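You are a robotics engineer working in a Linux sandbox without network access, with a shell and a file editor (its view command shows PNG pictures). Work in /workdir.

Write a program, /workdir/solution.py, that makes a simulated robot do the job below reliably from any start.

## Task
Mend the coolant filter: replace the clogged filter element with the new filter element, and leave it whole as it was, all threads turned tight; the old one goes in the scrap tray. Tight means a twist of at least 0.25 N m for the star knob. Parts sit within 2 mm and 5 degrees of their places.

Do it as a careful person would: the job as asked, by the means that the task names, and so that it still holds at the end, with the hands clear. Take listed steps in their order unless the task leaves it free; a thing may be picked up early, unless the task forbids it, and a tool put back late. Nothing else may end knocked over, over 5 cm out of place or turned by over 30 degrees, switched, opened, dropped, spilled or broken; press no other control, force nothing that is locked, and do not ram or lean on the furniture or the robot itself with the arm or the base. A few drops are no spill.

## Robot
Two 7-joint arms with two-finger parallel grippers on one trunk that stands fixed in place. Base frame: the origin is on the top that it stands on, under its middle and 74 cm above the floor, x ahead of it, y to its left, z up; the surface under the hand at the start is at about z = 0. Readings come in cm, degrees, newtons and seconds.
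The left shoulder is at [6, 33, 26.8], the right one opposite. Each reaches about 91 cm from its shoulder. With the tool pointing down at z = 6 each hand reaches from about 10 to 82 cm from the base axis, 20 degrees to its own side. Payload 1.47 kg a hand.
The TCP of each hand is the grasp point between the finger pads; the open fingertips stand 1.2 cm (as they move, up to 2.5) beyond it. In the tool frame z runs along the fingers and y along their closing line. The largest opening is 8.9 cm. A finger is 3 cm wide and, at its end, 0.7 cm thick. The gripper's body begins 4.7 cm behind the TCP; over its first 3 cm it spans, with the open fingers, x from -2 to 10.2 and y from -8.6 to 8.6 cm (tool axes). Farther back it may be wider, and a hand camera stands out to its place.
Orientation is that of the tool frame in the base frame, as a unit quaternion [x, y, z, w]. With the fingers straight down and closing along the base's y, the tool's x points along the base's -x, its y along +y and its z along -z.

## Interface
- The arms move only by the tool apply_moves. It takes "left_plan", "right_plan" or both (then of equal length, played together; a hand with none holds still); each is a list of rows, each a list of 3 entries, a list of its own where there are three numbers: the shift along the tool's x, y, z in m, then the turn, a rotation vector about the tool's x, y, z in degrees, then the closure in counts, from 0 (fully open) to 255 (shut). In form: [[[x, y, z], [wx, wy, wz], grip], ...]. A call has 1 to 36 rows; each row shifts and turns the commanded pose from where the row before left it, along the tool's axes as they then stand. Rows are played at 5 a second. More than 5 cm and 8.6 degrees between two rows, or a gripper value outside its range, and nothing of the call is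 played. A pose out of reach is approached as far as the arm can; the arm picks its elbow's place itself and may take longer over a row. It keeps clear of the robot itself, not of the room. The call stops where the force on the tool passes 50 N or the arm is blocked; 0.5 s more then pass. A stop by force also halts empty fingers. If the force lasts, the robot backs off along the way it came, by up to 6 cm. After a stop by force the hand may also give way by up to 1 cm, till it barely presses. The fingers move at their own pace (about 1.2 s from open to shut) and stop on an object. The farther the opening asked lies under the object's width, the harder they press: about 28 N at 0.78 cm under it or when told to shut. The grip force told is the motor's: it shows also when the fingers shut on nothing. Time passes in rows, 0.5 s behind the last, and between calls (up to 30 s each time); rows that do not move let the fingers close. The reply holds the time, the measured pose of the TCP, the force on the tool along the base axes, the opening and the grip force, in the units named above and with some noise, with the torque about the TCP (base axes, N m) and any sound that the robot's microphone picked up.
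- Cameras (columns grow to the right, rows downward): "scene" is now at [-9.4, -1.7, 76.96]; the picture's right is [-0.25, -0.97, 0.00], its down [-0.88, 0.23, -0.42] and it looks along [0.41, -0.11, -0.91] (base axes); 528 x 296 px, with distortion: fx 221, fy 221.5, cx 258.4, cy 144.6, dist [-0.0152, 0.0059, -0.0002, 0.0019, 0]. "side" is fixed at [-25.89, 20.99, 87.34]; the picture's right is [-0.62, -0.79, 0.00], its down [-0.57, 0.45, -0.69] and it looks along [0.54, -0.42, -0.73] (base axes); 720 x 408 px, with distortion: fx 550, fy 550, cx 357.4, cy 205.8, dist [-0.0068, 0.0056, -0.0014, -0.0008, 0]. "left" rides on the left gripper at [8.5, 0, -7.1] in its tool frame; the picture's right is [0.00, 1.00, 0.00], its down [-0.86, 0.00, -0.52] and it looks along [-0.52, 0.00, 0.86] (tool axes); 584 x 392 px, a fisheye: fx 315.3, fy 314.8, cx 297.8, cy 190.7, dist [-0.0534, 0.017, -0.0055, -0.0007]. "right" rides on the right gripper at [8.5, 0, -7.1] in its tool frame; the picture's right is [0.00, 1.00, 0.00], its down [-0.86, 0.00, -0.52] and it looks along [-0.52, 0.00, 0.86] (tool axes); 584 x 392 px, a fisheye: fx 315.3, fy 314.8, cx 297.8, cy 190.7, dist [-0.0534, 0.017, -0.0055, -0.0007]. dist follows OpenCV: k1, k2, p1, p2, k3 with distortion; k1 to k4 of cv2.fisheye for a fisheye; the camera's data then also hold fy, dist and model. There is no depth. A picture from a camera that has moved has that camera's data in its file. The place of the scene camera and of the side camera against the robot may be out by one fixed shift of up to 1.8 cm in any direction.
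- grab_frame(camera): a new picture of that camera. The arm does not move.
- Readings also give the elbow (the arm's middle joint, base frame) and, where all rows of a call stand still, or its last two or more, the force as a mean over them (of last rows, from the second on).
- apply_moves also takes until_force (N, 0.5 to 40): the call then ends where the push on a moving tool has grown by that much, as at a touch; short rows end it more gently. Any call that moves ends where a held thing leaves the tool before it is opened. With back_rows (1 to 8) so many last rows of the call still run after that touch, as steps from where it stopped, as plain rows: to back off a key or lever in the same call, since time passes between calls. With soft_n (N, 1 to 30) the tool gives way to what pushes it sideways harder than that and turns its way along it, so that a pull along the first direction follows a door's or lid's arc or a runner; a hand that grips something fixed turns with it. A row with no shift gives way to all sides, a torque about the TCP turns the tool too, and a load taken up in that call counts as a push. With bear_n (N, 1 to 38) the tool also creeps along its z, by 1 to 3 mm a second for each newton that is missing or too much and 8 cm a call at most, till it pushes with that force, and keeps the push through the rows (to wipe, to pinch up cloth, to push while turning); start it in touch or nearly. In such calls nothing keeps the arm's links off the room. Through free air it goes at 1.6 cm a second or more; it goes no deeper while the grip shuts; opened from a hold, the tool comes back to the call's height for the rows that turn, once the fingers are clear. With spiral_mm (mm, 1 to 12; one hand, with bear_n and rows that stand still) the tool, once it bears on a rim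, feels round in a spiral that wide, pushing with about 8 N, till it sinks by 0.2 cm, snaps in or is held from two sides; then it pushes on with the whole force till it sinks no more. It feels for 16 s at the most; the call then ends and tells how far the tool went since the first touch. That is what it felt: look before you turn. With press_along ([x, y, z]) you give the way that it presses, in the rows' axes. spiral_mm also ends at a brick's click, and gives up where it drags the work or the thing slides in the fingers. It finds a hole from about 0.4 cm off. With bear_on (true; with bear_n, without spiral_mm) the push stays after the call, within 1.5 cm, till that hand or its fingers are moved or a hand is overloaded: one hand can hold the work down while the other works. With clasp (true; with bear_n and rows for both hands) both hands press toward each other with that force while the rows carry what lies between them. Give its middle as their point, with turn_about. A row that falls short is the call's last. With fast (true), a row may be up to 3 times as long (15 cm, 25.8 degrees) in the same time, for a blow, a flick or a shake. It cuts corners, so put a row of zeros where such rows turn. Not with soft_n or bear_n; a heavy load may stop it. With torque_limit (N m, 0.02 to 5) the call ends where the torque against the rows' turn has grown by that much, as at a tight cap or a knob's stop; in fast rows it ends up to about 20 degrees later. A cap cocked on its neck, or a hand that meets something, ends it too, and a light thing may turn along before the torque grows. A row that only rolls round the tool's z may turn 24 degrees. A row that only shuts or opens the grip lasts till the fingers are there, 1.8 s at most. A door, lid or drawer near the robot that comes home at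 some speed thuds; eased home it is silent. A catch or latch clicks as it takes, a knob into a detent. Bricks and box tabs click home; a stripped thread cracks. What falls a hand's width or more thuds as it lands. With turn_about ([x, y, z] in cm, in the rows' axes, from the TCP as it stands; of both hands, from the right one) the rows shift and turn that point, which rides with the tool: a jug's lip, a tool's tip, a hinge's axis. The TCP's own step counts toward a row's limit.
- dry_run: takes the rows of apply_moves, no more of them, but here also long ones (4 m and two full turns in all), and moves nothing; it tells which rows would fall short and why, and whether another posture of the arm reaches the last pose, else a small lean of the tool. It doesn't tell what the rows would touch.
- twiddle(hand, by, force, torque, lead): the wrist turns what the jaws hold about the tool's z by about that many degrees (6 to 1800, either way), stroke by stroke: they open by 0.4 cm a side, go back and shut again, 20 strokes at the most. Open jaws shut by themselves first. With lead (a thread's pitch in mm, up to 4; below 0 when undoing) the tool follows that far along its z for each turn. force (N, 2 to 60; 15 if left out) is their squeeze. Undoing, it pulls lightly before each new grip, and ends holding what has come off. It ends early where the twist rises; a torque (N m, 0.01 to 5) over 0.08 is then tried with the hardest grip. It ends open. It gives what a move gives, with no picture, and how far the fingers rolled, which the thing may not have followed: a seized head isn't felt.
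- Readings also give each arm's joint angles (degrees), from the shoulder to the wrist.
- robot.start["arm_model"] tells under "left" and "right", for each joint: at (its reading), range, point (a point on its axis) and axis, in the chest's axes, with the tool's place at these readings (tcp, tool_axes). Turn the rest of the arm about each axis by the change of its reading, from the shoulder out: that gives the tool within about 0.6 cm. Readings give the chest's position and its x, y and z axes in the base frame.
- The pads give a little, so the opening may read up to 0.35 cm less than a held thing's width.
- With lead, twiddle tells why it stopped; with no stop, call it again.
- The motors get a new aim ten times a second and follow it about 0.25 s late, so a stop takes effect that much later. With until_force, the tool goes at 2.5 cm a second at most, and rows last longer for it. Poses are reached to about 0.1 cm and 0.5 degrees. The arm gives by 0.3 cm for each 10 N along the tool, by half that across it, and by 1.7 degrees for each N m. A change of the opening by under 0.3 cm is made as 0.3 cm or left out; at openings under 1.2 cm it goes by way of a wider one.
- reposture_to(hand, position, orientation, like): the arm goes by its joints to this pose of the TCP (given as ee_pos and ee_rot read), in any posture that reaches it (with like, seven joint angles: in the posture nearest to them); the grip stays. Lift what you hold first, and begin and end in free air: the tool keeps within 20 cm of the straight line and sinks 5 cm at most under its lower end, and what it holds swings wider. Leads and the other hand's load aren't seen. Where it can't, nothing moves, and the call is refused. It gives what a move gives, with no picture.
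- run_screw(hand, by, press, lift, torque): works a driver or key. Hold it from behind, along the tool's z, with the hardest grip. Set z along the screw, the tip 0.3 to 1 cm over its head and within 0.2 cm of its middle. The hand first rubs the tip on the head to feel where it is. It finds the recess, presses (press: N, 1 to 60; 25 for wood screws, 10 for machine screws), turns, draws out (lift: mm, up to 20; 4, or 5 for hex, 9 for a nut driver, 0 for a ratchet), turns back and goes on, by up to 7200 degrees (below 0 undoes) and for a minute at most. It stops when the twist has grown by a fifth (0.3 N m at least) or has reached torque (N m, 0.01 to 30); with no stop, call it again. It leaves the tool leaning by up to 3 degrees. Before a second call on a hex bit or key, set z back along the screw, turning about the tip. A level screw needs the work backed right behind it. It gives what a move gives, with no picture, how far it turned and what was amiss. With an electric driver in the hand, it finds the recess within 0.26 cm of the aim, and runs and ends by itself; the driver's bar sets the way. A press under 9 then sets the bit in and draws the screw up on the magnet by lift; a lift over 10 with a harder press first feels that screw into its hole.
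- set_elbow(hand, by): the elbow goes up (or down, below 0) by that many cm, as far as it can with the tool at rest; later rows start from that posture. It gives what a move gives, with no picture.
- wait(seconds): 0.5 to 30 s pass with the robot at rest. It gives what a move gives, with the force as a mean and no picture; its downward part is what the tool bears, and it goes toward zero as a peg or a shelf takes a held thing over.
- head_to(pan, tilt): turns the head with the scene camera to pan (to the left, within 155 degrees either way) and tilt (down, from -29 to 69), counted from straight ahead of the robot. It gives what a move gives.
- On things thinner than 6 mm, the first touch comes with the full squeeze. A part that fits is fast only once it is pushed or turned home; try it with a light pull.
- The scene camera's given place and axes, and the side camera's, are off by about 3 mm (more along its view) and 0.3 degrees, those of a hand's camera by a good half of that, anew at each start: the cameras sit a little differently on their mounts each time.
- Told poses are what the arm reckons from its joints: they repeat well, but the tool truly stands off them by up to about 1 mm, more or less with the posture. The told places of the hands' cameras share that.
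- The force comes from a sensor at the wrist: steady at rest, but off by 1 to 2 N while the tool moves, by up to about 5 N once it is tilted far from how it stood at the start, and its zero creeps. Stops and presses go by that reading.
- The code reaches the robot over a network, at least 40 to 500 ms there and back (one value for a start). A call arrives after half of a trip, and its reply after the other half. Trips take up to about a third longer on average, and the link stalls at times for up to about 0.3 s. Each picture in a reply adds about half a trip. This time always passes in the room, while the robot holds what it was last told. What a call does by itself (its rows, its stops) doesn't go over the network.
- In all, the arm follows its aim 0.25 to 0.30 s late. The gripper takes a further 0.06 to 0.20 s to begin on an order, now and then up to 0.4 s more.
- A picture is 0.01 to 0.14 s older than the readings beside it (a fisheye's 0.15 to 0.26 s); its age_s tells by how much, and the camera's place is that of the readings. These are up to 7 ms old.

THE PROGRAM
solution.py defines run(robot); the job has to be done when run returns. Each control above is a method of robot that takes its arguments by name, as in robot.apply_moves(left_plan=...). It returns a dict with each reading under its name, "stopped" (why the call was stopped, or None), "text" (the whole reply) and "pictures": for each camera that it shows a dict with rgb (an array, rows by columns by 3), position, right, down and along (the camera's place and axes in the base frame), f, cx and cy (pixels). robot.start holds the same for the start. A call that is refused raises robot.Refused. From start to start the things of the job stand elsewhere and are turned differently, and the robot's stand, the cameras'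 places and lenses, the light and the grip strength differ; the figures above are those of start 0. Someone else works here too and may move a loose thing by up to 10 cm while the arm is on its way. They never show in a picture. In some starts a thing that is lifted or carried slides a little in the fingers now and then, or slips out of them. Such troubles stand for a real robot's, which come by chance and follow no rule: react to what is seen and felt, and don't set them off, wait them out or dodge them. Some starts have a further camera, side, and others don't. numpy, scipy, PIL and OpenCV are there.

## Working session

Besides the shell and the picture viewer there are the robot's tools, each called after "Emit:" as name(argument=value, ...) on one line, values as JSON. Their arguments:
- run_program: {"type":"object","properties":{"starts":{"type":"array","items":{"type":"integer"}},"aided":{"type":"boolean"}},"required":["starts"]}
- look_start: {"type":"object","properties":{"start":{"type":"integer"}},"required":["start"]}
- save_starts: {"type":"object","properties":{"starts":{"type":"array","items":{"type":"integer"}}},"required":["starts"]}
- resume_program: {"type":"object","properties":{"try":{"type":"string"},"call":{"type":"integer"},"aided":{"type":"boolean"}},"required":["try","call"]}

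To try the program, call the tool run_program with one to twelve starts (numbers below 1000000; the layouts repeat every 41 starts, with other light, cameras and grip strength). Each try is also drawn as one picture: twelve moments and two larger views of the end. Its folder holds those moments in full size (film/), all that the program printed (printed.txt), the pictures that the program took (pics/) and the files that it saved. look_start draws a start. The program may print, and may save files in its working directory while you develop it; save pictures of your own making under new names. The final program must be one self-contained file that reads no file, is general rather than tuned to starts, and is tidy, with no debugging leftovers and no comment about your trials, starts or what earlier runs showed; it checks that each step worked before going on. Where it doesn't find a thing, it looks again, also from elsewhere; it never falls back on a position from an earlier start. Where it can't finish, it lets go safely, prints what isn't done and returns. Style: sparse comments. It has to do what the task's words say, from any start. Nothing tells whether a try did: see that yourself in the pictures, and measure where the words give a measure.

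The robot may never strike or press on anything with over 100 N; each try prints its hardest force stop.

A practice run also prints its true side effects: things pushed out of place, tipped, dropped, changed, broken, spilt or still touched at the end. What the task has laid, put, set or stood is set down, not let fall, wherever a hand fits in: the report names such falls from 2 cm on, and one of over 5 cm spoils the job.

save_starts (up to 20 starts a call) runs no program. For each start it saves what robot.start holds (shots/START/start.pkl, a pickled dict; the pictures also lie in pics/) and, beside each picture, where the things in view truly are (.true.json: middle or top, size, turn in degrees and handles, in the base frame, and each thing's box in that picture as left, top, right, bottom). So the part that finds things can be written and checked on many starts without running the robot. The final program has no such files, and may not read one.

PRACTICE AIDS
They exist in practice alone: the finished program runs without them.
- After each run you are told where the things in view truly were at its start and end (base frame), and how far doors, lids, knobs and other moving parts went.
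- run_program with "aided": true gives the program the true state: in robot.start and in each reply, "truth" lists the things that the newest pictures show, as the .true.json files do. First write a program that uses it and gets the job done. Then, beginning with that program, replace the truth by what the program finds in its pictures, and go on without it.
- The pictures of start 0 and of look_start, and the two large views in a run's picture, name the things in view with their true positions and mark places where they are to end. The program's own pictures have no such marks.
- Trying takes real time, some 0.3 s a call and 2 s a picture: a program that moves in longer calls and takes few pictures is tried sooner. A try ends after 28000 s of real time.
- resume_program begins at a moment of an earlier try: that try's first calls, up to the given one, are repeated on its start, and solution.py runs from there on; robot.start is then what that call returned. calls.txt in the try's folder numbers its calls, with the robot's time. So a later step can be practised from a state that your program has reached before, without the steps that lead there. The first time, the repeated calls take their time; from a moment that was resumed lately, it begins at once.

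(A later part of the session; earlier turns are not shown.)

View /workdir/my_k.png

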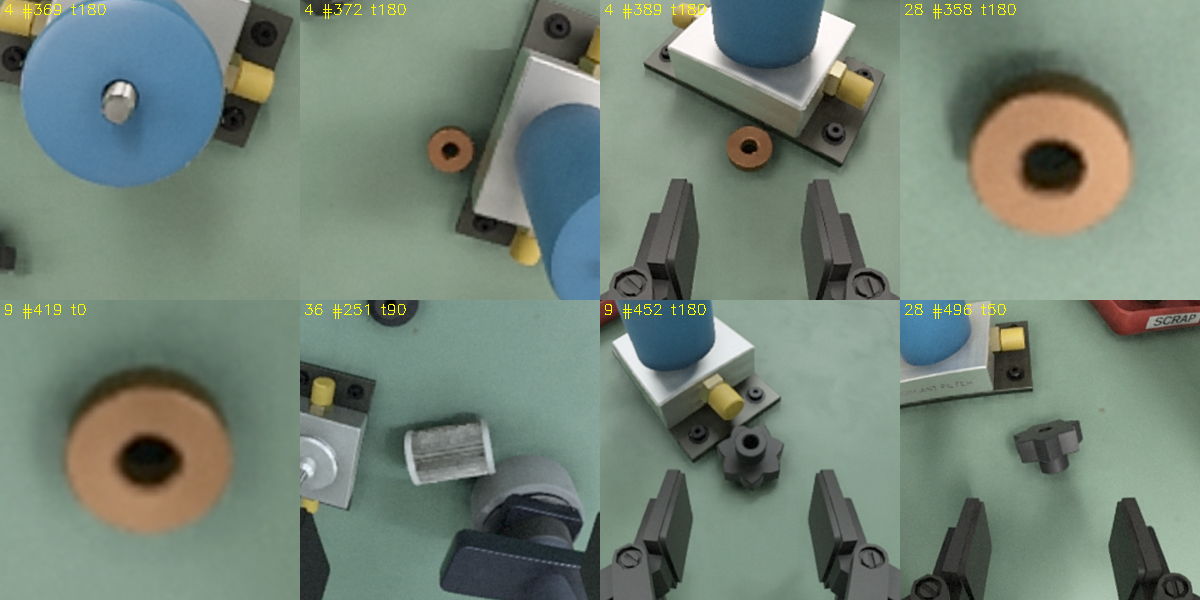

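```bash
cd /workdir; wc -l src/*; cat src/a_head.py src/b1_parts.py
```

```text
   48 src/a_head.py
   97 src/b1_parts.py
  374 src/b2_vision.py
  158 src/c_arm.py
  790 src/d_job.py
 1467 total
"""Replace the element of the coolant filter. Lengths are in cm, angles in degrees."""
from dataclasses import dataclass
from functools import lru_cache, partial

import cv2
import numpy as np
from scipy.spatial.transform import Rotation

UP = np.array([0.0, 0.0, 1.0])


class Trouble(Exception):
    """A step has not worked."""


def unit(v):
    return v / np.maximum(np.linalg.norm(v, axis=-1, keepdims=True), 1e-9)


def wrap(angle):
    return (angle + 180) % 360 - 180


def heading(v):
    return np.degrees(np.arctan2(v[1], v[0]))


def toward(angle):
    angle = np.radians(angle)
    return np.stack([np.cos(angle), np.sin(angle), np.zeros_like(angle)], -1)


def between(a, b):
    return np.degrees(np.arccos(np.clip(np.dot(a, b), -1, 1)))


def at_height(point, z):
    return np.array([point[0], point[1], z], float)


def apart(a, b):
    return np.hypot(a[0] - b[0], a[1] - b[1])


def attitude(yaw, lean=0.0):
    """Fingers down and the hand's camera toward yaw; a positive lean lifts the camera's side."""
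    return Rotation.from_euler('ZXY', [yaw, 180, lean], degrees=True)


# ---------------------------------------------------------------- the parts

@dataclass(frozen=True)
class Drum:
    """One round step of a part; low and high count from the part's foot, a bore shows in an end face."""
    radius: float
    low: float
    high: float
    colour: str
    bore: float = 0.0
    lobes: int = 0


@dataclass(frozen=True)
class Part:
    name: str
    drums: tuple
    seat: float     # height of its foot when it is fitted
    hold: float     # height above its foot of the pads' middle
    width: float
    gap: float      # opening of the jaws round it
    rests: tuple    # tilts at which it can come to rest

    @property
    def height(self):
        return max(d.high for d in self.drums)

    @property
    def radius(self):
        return max(d.radius for d in self.drums)

    @property
    def tall(self):
        return self.height > 4

    def sag(self, tilt):
        """How far its lowest point lies under the middle of its foot."""
        c, s = np.cos(np.radians(tilt)), np.sin(np.radians(tilt))
        return max(d.radius * s - z * c for d in self.drums for z in (d.low, d.high))


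@dataclass
class Pose:
    foot: np.ndarray
    rot: Rotation

    @property
    def axis(self):
        return self.rot.apply(UP)

    @property
    def tilt(self):
        return between(self.axis, UP)

    def at(self, height):
        return self.foot + height * self.axis

    def __mul__(self, other):
        return Pose(self.foot + self.rot.apply(other.foot), self.rot * other.rot)

    def inv(self):
        return Pose(-self.rot.inv().apply(self.foot), self.rot.inv())


def standing(foot):
    return Pose(np.array(foot, float), Rotation.identity())


def element(name, caps, pleats):
    drums = Drum(2.2, 0, 0.4, caps, 0.85), Drum(2.13, 0.4, 6.0, pleats), Drum(2.2, 6.0, 6.4, caps, 0.85)
    return Part(name, drums, seat=4.1, hold=5.2, width=4.3, gap=6.8, rests=(0, 90))


KNOB = Part('star knob', (Drum(0.8, 0, 1.15, 'black', 0.38), Drum(1.84, 1.15, 2.5, 'black', 0.38, lobes=7)),
            seat=13.6, hold=1.75, width=3.8, gap=5.4, rests=(0, 49, 90, 180))
COLLAR = Part('sealing collar', (Drum(1.19, 0, 0.78, 'shiny'), Drum(1.2, 0.78, 0.8, 'copper', 0.5)),
              seat=12.8, hold=1.32, width=2.35, gap=4.0, rests=(0, 90))
BOWL = Part('filter bowl', (Drum(2.9, 0, 9.1, 'blue', 2.6), Drum(1.2, 9.1, 9.4, 'blue', 0.48)),
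            seat=3.4, hold=6.8, width=5.75, gap=8.9, rests=(0, 90, 180))
RETAINER = Part('element retainer', (Drum(0.85, 0, 0.5, 'black', 0.48), Drum(1.9, 0.5, 0.8, 'black'),
                                     Drum(1.07, 0.8, 2.0, 'black', 0.48)),
                seat=10.0, hold=2.2, width=2.15, gap=4.4, rests=(0, 26, 124, 180))
OLD = element('clogged filter element', 'tan', 'brown')
NEW = element('new filter element', 'white', 'grey')
FILTER = Part('filter', (Drum(2.9, 0, 9.1, 'blue'), Drum(1.2, 9.1, 10.2, 'shiny'),
                         Drum(1.84, 11.35, 12.7, 'black', 0.38, lobes=7)),
              seat=BOWL.seat, hold=0, width=0, gap=0, rests=(0,))

ROD_TOP = 14.4
BLOCK_TOP = 3.4
TRAY_SIZE = 13.0, 11.5
TRAY_FLOOR = 0.4
PAD = 1.3       # from the TCP to the pads' middle
PITCH = 0.125
LOBE = 360 / 7
```

```bash
cd /workdir; cat src/b2_vision.py
```

```text
# ---------------------------------------------------------------- seeing

def ramp(value, width):
    return np.clip(0.5 + value / width, 0, 1).astype(np.float32)


def colour_maps(rgb):
    """How well each pixel fits each colour, judged against the green of the bench."""
    log = np.log(cv2.GaussianBlur(rgb, (0, 0), 0.6) + 4)
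    u, v, light = log[..., 0] - log[..., 1], log[..., 2] - log[..., 1], log.mean(-1)
    green = cv2.blur(np.where((abs(u - v) < 0.5) & (light > 3.4), -u - v, -1), (7, 7))
    bench = green > np.percentile(green, 93) - 0.16      # the greenest large area, whatever the camera's cast
    u, v, light = (c - np.median(c[bench]) for c in (u, v, light))
    warm, ungreen = u - v, ramp(u + 0.35 * v - 0.125, 0.08)
    red = ramp(u - 0.65, 0.2) * ramp(v + 0.2 * u, 0.15)
    copper = np.maximum(ramp(warm - 0.42, 0.2), ramp(light - 0.4, 0.2) * ramp(warm - 0.14, 0.08)) * ungreen * (1 - red)
    return {
        'bench': (1 - ungreen) * ramp(0.32 - abs(warm), 0.1) * ramp(light + 1.4, 0.3),
        'bare': ramp(0.055 - u - 0.35 * v, 0.04) * ramp(0.2 - abs(warm), 0.1) * ramp(0.7 - abs(light + 0.3), 0.2),
        'blue': ramp(-warm - 0.3, 0.2),
        'red': red,
        'copper': copper,
        'shiny': np.maximum(copper, 0.7 * ramp(-0.6 - light, 0.4)),
        'tan': ungreen * ramp(warm - 0.2, 0.12) * ramp(0.85 - warm, 0.2) * ramp(light + 1.2, 0.3),
        'brown': ungreen * ramp(warm - 0.15, 0.15) * ramp(-0.8 - light, 0.4) * (1 - red),
        'white': ungreen * ramp(0.28 - abs(warm - 0.07), 0.12) * ramp(light + 0.15, 0.4),
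        'grey': ungreen * ramp(0.3 - abs(warm - 0.2), 0.15) * ramp(0.2 - light, 0.3) * ramp(light + 1.9, 0.4),
        'black': ungreen * ramp(0.22 - abs(warm - 0.05), 0.12) * ramp(0.15 - light, 0.3),
        'hole': ramp(-0.6 - light, 1.2),
    }


def finger_boxes(width):
    """Finger, knuckle and palm on the +y side as (x, y, z) ranges in the tool frame."""
    half, reach = width / 2, finger_reach(width)
    return (((-1.55, 1.55), (half, half + 0.8), (reach - 4, reach)),
            ((-1.55, 1.55), (half, half + 1.7), (reach - 5, reach - 1.6)),
            ((-1.8, 1.8), (half + 0.3, half + 3.6), (-6, reach - 3.6)),
            ((-2.0, 2.0), (0, 8.6), (-6, -4.4)))


class View:
    """A picture with its camera; for a hand's camera also the tool's pose and the camera's mounting error."""

    def __init__(self, picture, arm=None):
        self.rgb = np.asarray(picture['rgb'], np.float32)
        self.told = np.array(picture['position'], float), np.array([picture[k] for k in ('right', 'down', 'along')])
        self.focal = np.array([picture['f'], picture.get('fy', picture['f'])])
        self.middle = np.array([picture['cx'], picture['cy']])
        self.dist = np.array(picture.get('dist', np.zeros(5)), float)
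        self.fisheye = picture.get('model') == 'fisheye'
        self.correct(np.zeros(6) if arm is None else arm.camera_error)
        self.maps = colour_maps(self.rgb)
        self.tone = np.sqrt(cv2.GaussianBlur(self.rgb, (0, 0), 0.6) + 4)
        self.clear = np.ones(self.rgb.shape[:2], np.float32)
        if self.fisheye:
            rows, cols = np.indices(self.clear.shape)
            self.clear[np.hypot(cols - self.middle[0], rows - self.middle[1]) > 0.97 * self.focal[0]] = 0
        if arm is not None:
            self.tool = Pose(arm.pos, arm.rot)
            for box in finger_boxes(arm.width):
                corners = np.stack(np.meshgrid(*(np.linspace(*r, 4) for r in box)), -1).reshape(-1, 3)
                self.hide(corners)
                self.hide(corners * [1, -1, 1])

    def correct(self, error):
        place, axes = self.told
        self.eye = place + error[:3] @ axes
        self.axes = Rotation.from_rotvec(error[3:] @ axes).apply(axes)

    def hide(self, points):
        """Count what lies behind the hull of these points of the tool frame as out of sight."""
        pixels = self.project(self.tool.foot + self.tool.rot.apply(points))
        hull = cv2.convexHull(np.round(pixels[pixels[:, 0] > -900]).astype(np.int32))
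        cv2.fillConvexPoly(self.clear, hull, 0)
        cv2.polylines(self.clear, [hull], True, 0, 2)

    def project(self, points):
        p, k = (points - self.eye) @ self.axes.T, self.dist
        off = np.maximum(np.hypot(p[..., 0], p[..., 1]), 1e-9)
        angle = np.arctan2(off, p[..., 2])
        if self.fisheye:
            t = angle ** 2
            flat = p[..., :2] * (angle * (1 + t * (k[0] + t * (k[1] + t * (k[2] + t * k[3])))) / off)[..., None]
        else:
            x, y = (p[..., i] / np.maximum(p[..., 2], 1e-3) for i in (0, 1))
            t = np.minimum(x * x + y * y, 9)
            gain = 1 + t * (k[0] + t * (k[1] + t * k[4]))
            flat = np.stack([x * gain + 2 * k[2] * x * y + k[3] * (t + 2 * x * x),
                             y * gain + 2 * k[3] * x * y + k[2] * (t + 2 * y * y)], -1)
        pixels = flat * self.focal + self.middle
        pixels[angle > (1.45 if self.fisheye else 1.05)] = -999
        return pixels.astype(np.float32)

    @staticmethod
    def sample(image, pixels):
        return cv2.remap(image, pixels, None, cv2.INTER_LINEAR)

    def plan_view(self, colours, points):
        """The colours' maps and what is in sight, at a grid of points."""
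        pixels = self.project(points)
        clear = self.sample(self.clear, pixels)
        return np.max([self.sample(self.maps[c], pixels) for c in colours], 0) * clear, clear


def plane_grid(centre, radius, step, z):
    ticks = np.arange(-radius, radius + step / 2, step)
    return np.stack(np.meshgrid(centre[0] + ticks, centre[1] + ticks, [z], indexing='ij'), -1)[:, :, 0]


def star(drum, angle):
    """The drum's radius at these angles, in radians."""
    inward = abs((drum.lobes * angle / np.pi + 1) % 2 - 1)
    return drum.radius + bool(drum.lobes) * (0.18 - 0.36 * inward)


def cast(part, pose, eye, rays):
    """For each ray the number of the drum that it meets first: -1 for none, -2 for a bore."""
    turn = pose.rot.as_matrix()
    o, d = (eye - pose.foot) @ turn, rays @ turn
    flat = d[..., 0] ** 2 + d[..., 1] ** 2 + 1e-12
    nearest = -(o[0] * d[..., 0] + o[1] * d[..., 1]) / flat
    miss = o[0] ** 2 + o[1] ** 2 - nearest ** 2 * flat
    rise = np.where(abs(d[..., 2]) < 1e-9, 1e-9, d[..., 2])
    first, label = np.full(flat.shape, np.inf), np.full(flat.shape, -1)
    for i, drum in enumerate(part.drums):
        half = np.sqrt(np.maximum(drum.radius ** 2 - miss, 0) / flat)
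        ends = (drum.low - o[2]) / rise, (drum.high - o[2]) / rise
        enter = np.maximum(nearest - half, np.minimum(*ends))
        hit = (enter < np.minimum(nearest + half, np.maximum(*ends))) & (enter < first)
        first[hit], label[hit] = enter[hit], i
        if drum.bore:
            on_end = hit & (enter == ends[i > 0])
            label[on_end & (miss + (enter - nearest) ** 2 * flat < drum.bore ** 2)] = -2
    return label


class Patch:
    """A small square of a view round a point, on which poses of a part are scored by their colours."""

    def __init__(self, view, part, centre, margin, size=44):
        self.part, self.eye = part, view.eye
        sight = unit(centre - view.eye)
        across = unit(np.cross(sight, view.axes[1]))
        ticks = np.linspace(-1, 1, size) * (np.hypot(part.radius, part.height / 2) + margin)
        points = centre + ticks[None, :, None] * across + ticks[:, None, None] * np.cross(sight, across)
        self.rays, pixels = points - view.eye, view.project(points)
        self.clear = view.sample(view.clear, pixels)
        self.fits = [view.sample(view.maps[d.colour], pixels) for d in part.drums]
        self.alike = np.max(self.fits, 0)
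        self.bore = np.maximum(view.sample(view.maps['hole'], pixels), 0.5 * self.alike)

    def score(self, pose):
        """Near 1 where the part covers its colours and no more of them lie round it; and the share in sight."""
        label = cast(self.part, pose, self.eye, self.rays)
        covered = label != -1
        inside = covered * self.clear
        if inside.sum() < 8:
            return 0.0, 0.0
        fit = np.select([label == -2] + [label == i for i in range(len(self.fits))], [self.bore] + self.fits)
        rim = (cv2.dilate(covered.astype(np.uint8), np.ones((5, 5))) > covered) * self.clear
        value = (fit * inside).sum() / inside.sum() - 0.6 * (self.alike * rim).sum() / (rim.sum() + 1)
        return value, inside.sum() / covered.sum()


def agreement(patches, pose):
    values, shares = np.array([p.score(pose) for p in patches]).T
    return (values * shares ** 2).sum() / max((shares ** 2).sum() + 0.1, 0.6)


def likeness(part, views, pose):
    return agreement([Patch(v, part, pose.at(part.height / 2), 0.8 * part.radius + 0.5) for v in views], pose)


def hull_points(part, pose, margin=0.0):
    ring = toward(np.arange(0, 360, 30))
    local = [(d.radius + margin) * ring + z * UP for d in part.drums for z in (d.low, d.high)]
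    return pose.foot + pose.rot.apply(np.vstack(local))


def outline(part, pose, eye):
    """Visible points on the borders of the part's colours, their outward normals and the colour inside."""
    angle = (np.arange(56) + 0.5) * 2 * np.pi / 56
    turn = pose.rot.as_matrix()
    local_eye = (eye - pose.foot) @ turn
    points, tangents, colours, lobed = [], [], [], []
    for drum in part.drums:
        def ring(a, z):
            return star(drum, a)[:, None] * toward(np.degrees(a)) + z * UP
        curves = [(ring(angle, z), ring(angle + 0.01, z) - ring(angle - 0.01, z), drum.colour)
                  for z in (drum.low, drum.high)]
        away = np.hypot(*local_eye[:2])
        if away > drum.radius and not drum.lobes:
            heights = np.arange(drum.low + 0.15, drum.high, 0.3)[:, None] * UP
            for side in (1, -1):
                graze = toward(heading(local_eye) + side * np.degrees(np.arccos(drum.radius / away)))
                curves.append((drum.radius * graze + heights, UP + 0 * heights, drum.colour))
        if drum.bore and drum.low > 0 and drum.colour in ('black', 'blue'):
            round_ = toward(np.degrees(angle[::2]))
            curves.append((drum.bore * round_ + drum.high * UP, np.cross(UP, round_), 'hole'))
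        for curve, tangent, colour in curves:
            points.append(curve)
            tangents.append(tangent)
            colours += [colour] * len(curve)
            lobed += [drum.lobes > 0 and colour != 'hole'] * len(curve)
    local, colours, lobed = np.vstack(points), np.array(colours), np.array(lobed)
    points = local @ turn.T + pose.foot
    normals = unit(np.cross(np.vstack(tangents) @ turn.T, points - eye))

    # A lobed rim is judged by the round rim that stands for it.
    mean_radius = max([d.radius for d in part.drums if d.lobes] + [0])
    radial = unit(local * [1, 1, 0])
    tests = np.where(lobed[:, None], (mean_radius * radial + local * UP) @ turn.T + pose.foot, points)
    across = np.where(lobed[:, None], unit(np.cross(np.cross(UP, radial) @ turn.T, tests - eye)), normals)
    names = np.array([d.colour for d in part.drums] + ['hole', ''])
    behind, ahead = (names[cast(part, pose, eye, tests + s * across - eye)] == colours for s in (-0.02, 0.02))
    keep = (behind != ahead) & (colours != 'shiny')
    return points[keep], (normals * np.where(behind, 1, -1)[:, None])[keep], colours[keep]


def edge_offsets(view, points, normals, colours, reach):
    """How far along each normal, in pixels, the picture has the border, and how clearly."""
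    scale = np.linalg.norm(points - view.eye, axis=1) / view.focal[0]
    steps = np.arange(-reach - 2, reach + 2.1, 0.5)
    pixels = view.project(points[:, None] + (scale[:, None] * steps)[..., None] * normals[:, None])
    tone, fit = view.sample(view.tone, pixels), np.zeros(pixels.shape[:2])
    for colour in set(colours):
        fit[colours == colour] = view.sample(view.maps[colour], pixels)[colours == colour]
    jump = np.linalg.norm(tone[:, 2:] - tone[:, :-2], axis=-1)[:, 2:-2]
    inner, outer = (np.pad(fit, ((0, 0), (1, 1)), 'edge')[:, s] for s in (slice(0, -8), slice(8, None)))
    clear = cv2.erode(view.sample(view.clear, pixels), np.ones((1, 5)))[:, 3:-3] > 0.99
    steps = steps[3:-3]
    peak = (jump[:, 1:-1] >= jump[:, :-2]) & (jump[:, 1:-1] > jump[:, 2:])
    merit = np.minimum(jump, 2.0) * (0.08 + np.maximum(inner - outer, 0) + 0.15 * inner) * clear
    merit = (merit * np.exp(-0.5 * (steps / (reach + 1)) ** 2))[:, 1:-1] * peak
    rows, best = np.arange(len(points)), merit.argmax(1) + 1
    a, b, c = (jump[rows, best + i] for i in (-1, 0, 1))
    offsets = steps[best] + 0.25 * np.clip((c - a) / np.maximum(2 * b - a - c, 1e-6), -1, 1)
    return offsets, np.clip(merit.max(1) / 0.3, 0, 1), scale, clear[:, len(steps) // 2]


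def refine(part, views, guess, shift, turn, calibrate=None, reaches=(7, 7, 5, 3, 3, 2, 2)):
    """Fit the outline to the pictures' edges. shift and turn are the doubts about the guess along its own axes.

    With calibrate (an arm) its camera's mounting error is fitted too. Returns the pose and the share of the
    outline that lies on an edge.
    """
    doubt = np.r_[shift, np.radians(turn), [0.25] * 3, [0.004] * 3]
    state, pose, frame = np.zeros(12), guess, guess.rot.as_matrix()
    if calibrate is None:
        doubt[6:] = 1e-7
    else:
        state[6:] = calibrate.camera_error
    pivot = part.height / 2
    quality = 0.0
    for reach in reaches:
        normal, side = np.diag(1 / doubt ** 2), -state / doubt ** 2
        good = total = 0
        for view in views:
            points, normals, colours = outline(part, pose, view.eye)
            if not len(points):
                continue
            offsets, clarity, scale, clear = edge_offsets(view, points, normals, colours, reach)
            slope = np.c_[normals @ frame, np.cross(points - pose.at(pivot), normals) @ frame,
                          -normals @ view.axes.T, -np.cross(points - view.eye, normals) @ view.axes.T] / scale[:, None]
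            weight = 0.5 * clarity / (1 + (offsets / (0.3 * reach)) ** 2)
            normal += slope.T @ (slope * weight[:, None])
            side += slope.T @ (weight * offsets)
            good += (clarity * (abs(offsets) < 1.2))[clear].sum()
            total += clear.sum()
        quality = good / max(total, 15)
        state += np.linalg.solve(normal, side)
        rot = guess.rot * Rotation.from_rotvec(state[3:6])
        pose = Pose(guess.at(pivot) + frame @ state[:3] - rot.apply(pivot * UP), rot)
        if calibrate is not None:
            calibrate.camera_error = state[6:].copy()
            for view in views:
                view.correct(state[6:])
    return pose, quality


def settle(part, views, guess, shift, turn, **options):
    """refine(), tried at several spins where the part has lobes."""
    if not any(d.lobes for d in part.drums):
        return refine(part, views, guess, shift, (*turn, 1e-3), **options)
    spun = (Pose(guess.foot, guess.rot * Rotation.from_euler('z', a, degrees=True)) for a in np.arange(4) * LOBE / 4)
    return max((refine(part, views, pose, shift, (*turn, 15), **options) for pose in spun), key=lambda r: r[1])


def resting(part, place, tilt, bearing=0.0):
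    """The part at rest on the point, with its middle above it."""
    rot = Rotation.from_euler('ZY', [bearing, tilt], degrees=True)
    return Pose(place + part.sag(tilt) * UP - rot.apply(part.height / 2 * UP) * [1, 1, 0], rot)


def spots_like(part, view, centre, radius, floor, tilt, count):
    """Places on the floor where the view shows a patch of about the part's colours and size."""
    step, size = part.radius / 4, part.radius * (1.3 if part.tall and tilt else 1)
    z = resting(part, floor * UP, tilt).at(part.height / 2)[2]
    colours = {d.colour for d in part.drums}
    if part in (OLD, NEW) and not tilt:
        z, colours = floor + part.height, {part.drums[-1].colour}
    grid = plane_grid(centre, radius + 2 * size, step, z)
    seen, _ = view.plan_view(colours, grid)
    response = cv2.GaussianBlur(seen, (0, 0), 0.55 * size / step) - cv2.GaussianBlur(seen, (0, 0), 1.2 * size / step)
    peaks = (response == cv2.dilate(response, np.ones((5, 5)))) & (response > 0.08)
    peaks &= np.linalg.norm(grid[..., :2] - centre[:2], axis=-1) <= radius
    return [at_height(p, floor) for p in grid[peaks][np.argsort(-response[peaks])[:count]]]


def climb(part, patches, place, tilt, bearing, steps):
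    """Shift and turn a resting pose to where it scores best."""
    best = agreement(patches, resting(part, place, tilt, bearing))
    for step in steps:
        moves = [(step * toward(a), 0) for a in (0, 90, 180, 270)]
        moves += [(0, s * 30 * step / part.radius) for s in (1, -1) if tilt % 180]
        for _ in range(3):
            before = best
            for shift, turn in moves:
                value = agreement(patches, resting(part, place + shift, tilt, bearing + turn))
                if value > best:
                    best, place, bearing = value, place + shift, bearing + turn
            if best == before:
                break
    return best, place, tilt, bearing


def search(part, views, centre, radius, rests=(0,), floor=0.0, count=5):
    """Resting poses within the radius that the views bear out, the best first, as (score, pose)."""
    places = []
    for view in views:
        for tilt in (0, 90) if part.tall and len(rests) > 1 else rests[:1]:
            for place in spots_like(part, view, centre, radius, floor, tilt, count):
                if all(apart(place, other) > 0.6 * part.radius for other in places):
                    places.append(place)
    trials = []
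    for place in places:
        patches = [Patch(v, part, place + min(part.height, 3 * part.radius) / 2 * UP, 0.8 * part.radius + 0.5) for v in views]
        patches = [p for p in patches if p.clear.mean() > 0.2]
        if patches:
            starts = [sorted(((agreement(patches, resting(part, place, tilt, b)), b)
                              for b in (range(0, 360, 30) if tilt % 180 else [0])), reverse=True) for tilt in rests]
            trials.append((max(starts)[0][0], place, patches, starts))
    found = []
    steps = part.radius * np.array([0.3, 0.12, 0.05])
    for _, place, patches, starts in sorted(trials, key=lambda t: -t[0])[:count]:
        for tilt, bearings in zip(rests, starts):
            rough = [climb(part, patches, place, tilt, b, steps[:1]) for _, b in bearings[:12 if radius < 10 else 3]]
            for _, *state in sorted(rough, key=lambda r: -r[0])[:2]:
                score, *state = climb(part, patches, *state, steps[1:])
                found.append((score, resting(part, *state)))
    distinct = []
    for score, pose in sorted(found, key=lambda f: -f[0]):
        if all(apart(pose.foot, p.foot) > 0.6 * part.radius or between(pose.axis, p.axis) > 20 for _, p in distinct):
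            distinct.append((score, pose))
    return distinct


def find_tray(views, centre, radius):
    """Middle of the red tray's floor, or None."""
    grid = plane_grid(centre, radius + 10, 0.5, 1.7)
    red, clear = np.sum([view.plan_view(['red'], grid) for view in views], 0)
    evidence = (2 * red - clear) / np.maximum(clear, 1)
    offsets = plane_grid((0, 0), 11, 0.5, 0)
    best, place = 0.3, None
    for angle in range(0, 180, 10):
        beyond = np.maximum(*(abs(offsets @ toward(angle + 90 * i)) - TRAY_SIZE[i] / 2 for i in (0, 1)))
        kernel = (beyond < 0).astype(np.float32)
        response = cv2.filter2D(evidence, -1, kernel / kernel.sum(), borderType=cv2.BORDER_CONSTANT)
        if response.max() > best:
            best, place = response.max(), at_height(grid.reshape(-1, 3)[response.argmax()], TRAY_FLOOR)
    return place
```

```bash
cd /workdir; cat src/c_arm.py
```

```text
# ---------------------------------------------------------------- moving

MAX_OPEN = 8.9
HAND_LENGTH, WRIST_OFFSET = 24.7, 7.6
REACH = 62.5    # from the shoulder to the wrist, with some bend left in the elbow


def finger_reach(width):
    return np.interp(width, [0, 2.3, 3.3, 4.4, 5.4, 6.8, 8.9], [2.4, 2.5, 2.42, 2.32, 2.21, 1.91, 1.2])


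def counts(width):
    return int(np.clip(round((MAX_OPEN - width) / 0.0349), 0, 255))


class Arm:
    """One arm. Its twist is the hand's yaw against the line from the shoulder, which the last joint has to make."""

    def __init__(self, robot, side):
        self.robot, self.side, self.state = robot, side, robot.start
        self.sign = 1 if side == 'left' else -1
        self.shoulder = np.add(robot.start['arm_model'][side]['point'][0], robot.start['chest position'])
        self.base = at_height(self.shoulder, 0)
        self.closure = 0
        self.camera_error = np.zeros(6)

    def read(self, name):
        return self.state[f'{self.side}_{name}']

    @property
    def pos(self):
        return np.array(self.read('ee_pos'), float)

    @property
    def rot(self):
        return Rotation.from_quat(self.read('ee_rot'))

    @property
    def width(self):
        return self.read('gripper_width')

    def bearing(self, point):
        return heading(point - self.base)

    @property
    def twist(self):
        return self.polar(self.pos, self.rot)[3]

    def polar(self, pos, rot):
        yaw, fingers = heading(rot.apply([0, 1, 0])) + 90, rot.apply(UP)
        lean = np.degrees(np.arctan2(fingers @ toward(yaw), -fingers[2]))
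        return np.array([apart(pos, self.base), self.bearing(pos), pos[2], wrap(yaw - self.bearing(pos)), lean])

    def wrist(self, pos, rot):
        """About where the wrist is at this pose, counted from the shoulder."""
        fingers = rot.apply(UP)
        flange = pos - HAND_LENGTH * fingers - self.shoulder
        return flange - WRIST_OFFSET * unit(flange - (flange @ fingers) * fingers)

    def above(self, pos, rot, height):
        """The pose raised to at least this height, and drawn in as far as the arm then needs."""
        pos = at_height(pos, max(pos[2], height))
        wrist = self.wrist(pos, rot)
        excess = np.hypot(*wrist[:2]) - np.sqrt(max(REACH ** 2 - wrist[2] ** 2, 0))
        return pos - max(excess, 0) * toward(heading(wrist)), rot

    def route(self, pos, rot, height, twist='during'):
        """Poses that go up, swing round the shoulder and come down; the wrist turns before, during or after the swing."""
        up, over = self.above(self.pos, self.rot, height), self.above(pos, rot, height)
        a, b = self.polar(*up), self.polar(*over)
        twisting = np.arange(5) == 3
        corner = {'before': np.where(twisting, b, a), 'during': a, 'after': np.where(twisting, a, b)}[twist]
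        poses = [up]
        for start, end in ((a, corner), (corner, b)):
            steps = int(np.ceil(np.max(abs(end - start) / [10, 12, 20, 30, 30])))
            for radius, bearing, z, turn, lean in np.linspace(start, end, steps + 1)[1:]:
                poses.append(self.above(self.base + radius * toward(bearing), attitude(bearing + turn, lean), z))
        return poses[:-1] + [over, (pos, rot)]

    def rows(self, poses, step=4.0, turn=8.0):
        pos, rot = self.pos, self.rot
        rows = []
        for goal, goal_rot in poses:
            spin = (rot.inv() * goal_rot).as_rotvec(degrees=True)
            if np.linalg.norm(goal - pos) < 0.015 and np.linalg.norm(spin) < 0.1:
                continue
            n = int(np.ceil(max(np.linalg.norm(goal - pos) / step, np.linalg.norm(spin) / turn)))
            for _ in range(n):
                rows.append([(rot.inv().apply(goal - pos) / n / 100).tolist(), (spin / n).tolist(), self.closure])
                rot = rot * Rotation.from_rotvec(spin / n, degrees=True)
            pos = goal
        return rows

    def still(self, n):
        return [[[0, 0, 0], [0, 0, 0], self.closure]] * n

    def roll(self, angle, step=23.5, follow_thread=True):
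        """Rows that turn the hand about the fingers; a positive angle drives a right-hand thread in."""
        n = int(np.ceil(abs(angle) / step))
        return [[[0, 0, follow_thread * PITCH * angle / 360 / n / 100], [0, 0, angle / n], self.closure]] * n

    def play(self, rows, **options):
        """True if all rows were played to their end."""
        for i in range(0, len(rows), 36):
            self.state = self.robot.apply_moves(**{f'{self.side}_plan': rows[i:i + 36]}, **options)
            if 'left the tool' in (self.state['stopped'] or ''):
                self.state = self.robot.wait(seconds=2)
                return False
            if self.state['stopped'] or 'out of reach' in self.state['text']:
                return False
        return True

    def can_follow(self, poses):
        rows = self.rows(poses, step=400, turn=360)
        return not rows or 'fall short' not in self.robot.dry_run(**{f'{self.side}_plan': rows[:36]})['text']

    def attempt(self, poses, step=4.0):
        """True if the last pose was reached. A leaning hand drags the elbow round, so it goes pose by pose."""
        if len(poses) > 2 and any(between(rot.apply(UP), -UP) > 25 for _, rot in poses):
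            for pose in poses[:-1]:
                if not self.play(self.rows([pose], step)):
                    return False
                self.raise_elbow()
            poses = poses[-1:]
        return self.play(self.rows(poses, step) + self.still(2))

    def follow(self, poses, step=4.0):
        if not self.attempt(poses, step):
            raise Trouble(f'the {self.side} arm was stopped on its way')

    def trim(self, pos, rot):
        for _ in range(3):
            if np.linalg.norm(self.pos - pos) < 0.035 and (self.rot.inv() * rot).magnitude() < 0.005:
                return
            self.follow([(pos, rot)])

    def feel(self, pos, rot, force=4.5):
        """Move to the pose; True if something was touched before it."""
        return not self.play(self.rows([(pos, rot)], step=0.5), until_force=force)

    def grip(self, width):
        if self.closure != counts(width):
            self.closure = counts(width)
            self.play(self.still(1))

    def raise_elbow(self):
        if abs((self.read('elbow') - self.base) @ toward(heading(self.wrist(self.pos, self.rot)) + 90)) > 10:
            self.state = self.robot.set_elbow(hand=self.side, by=20)

    def reposture(self, pos, twist):
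        self.follow([self.above(self.pos, self.rot, 38)])
        bearing = self.bearing(pos)
        self.state = self.robot.reposture_to(
            hand=self.side, position=pos.tolist(), orientation=attitude(bearing + twist).as_quat().tolist(),
            like=[float(a) for a in (-self.sign * bearing, -10, 0, 85, 0, 105, self.sign * twist)])
        self.raise_elbow()
```

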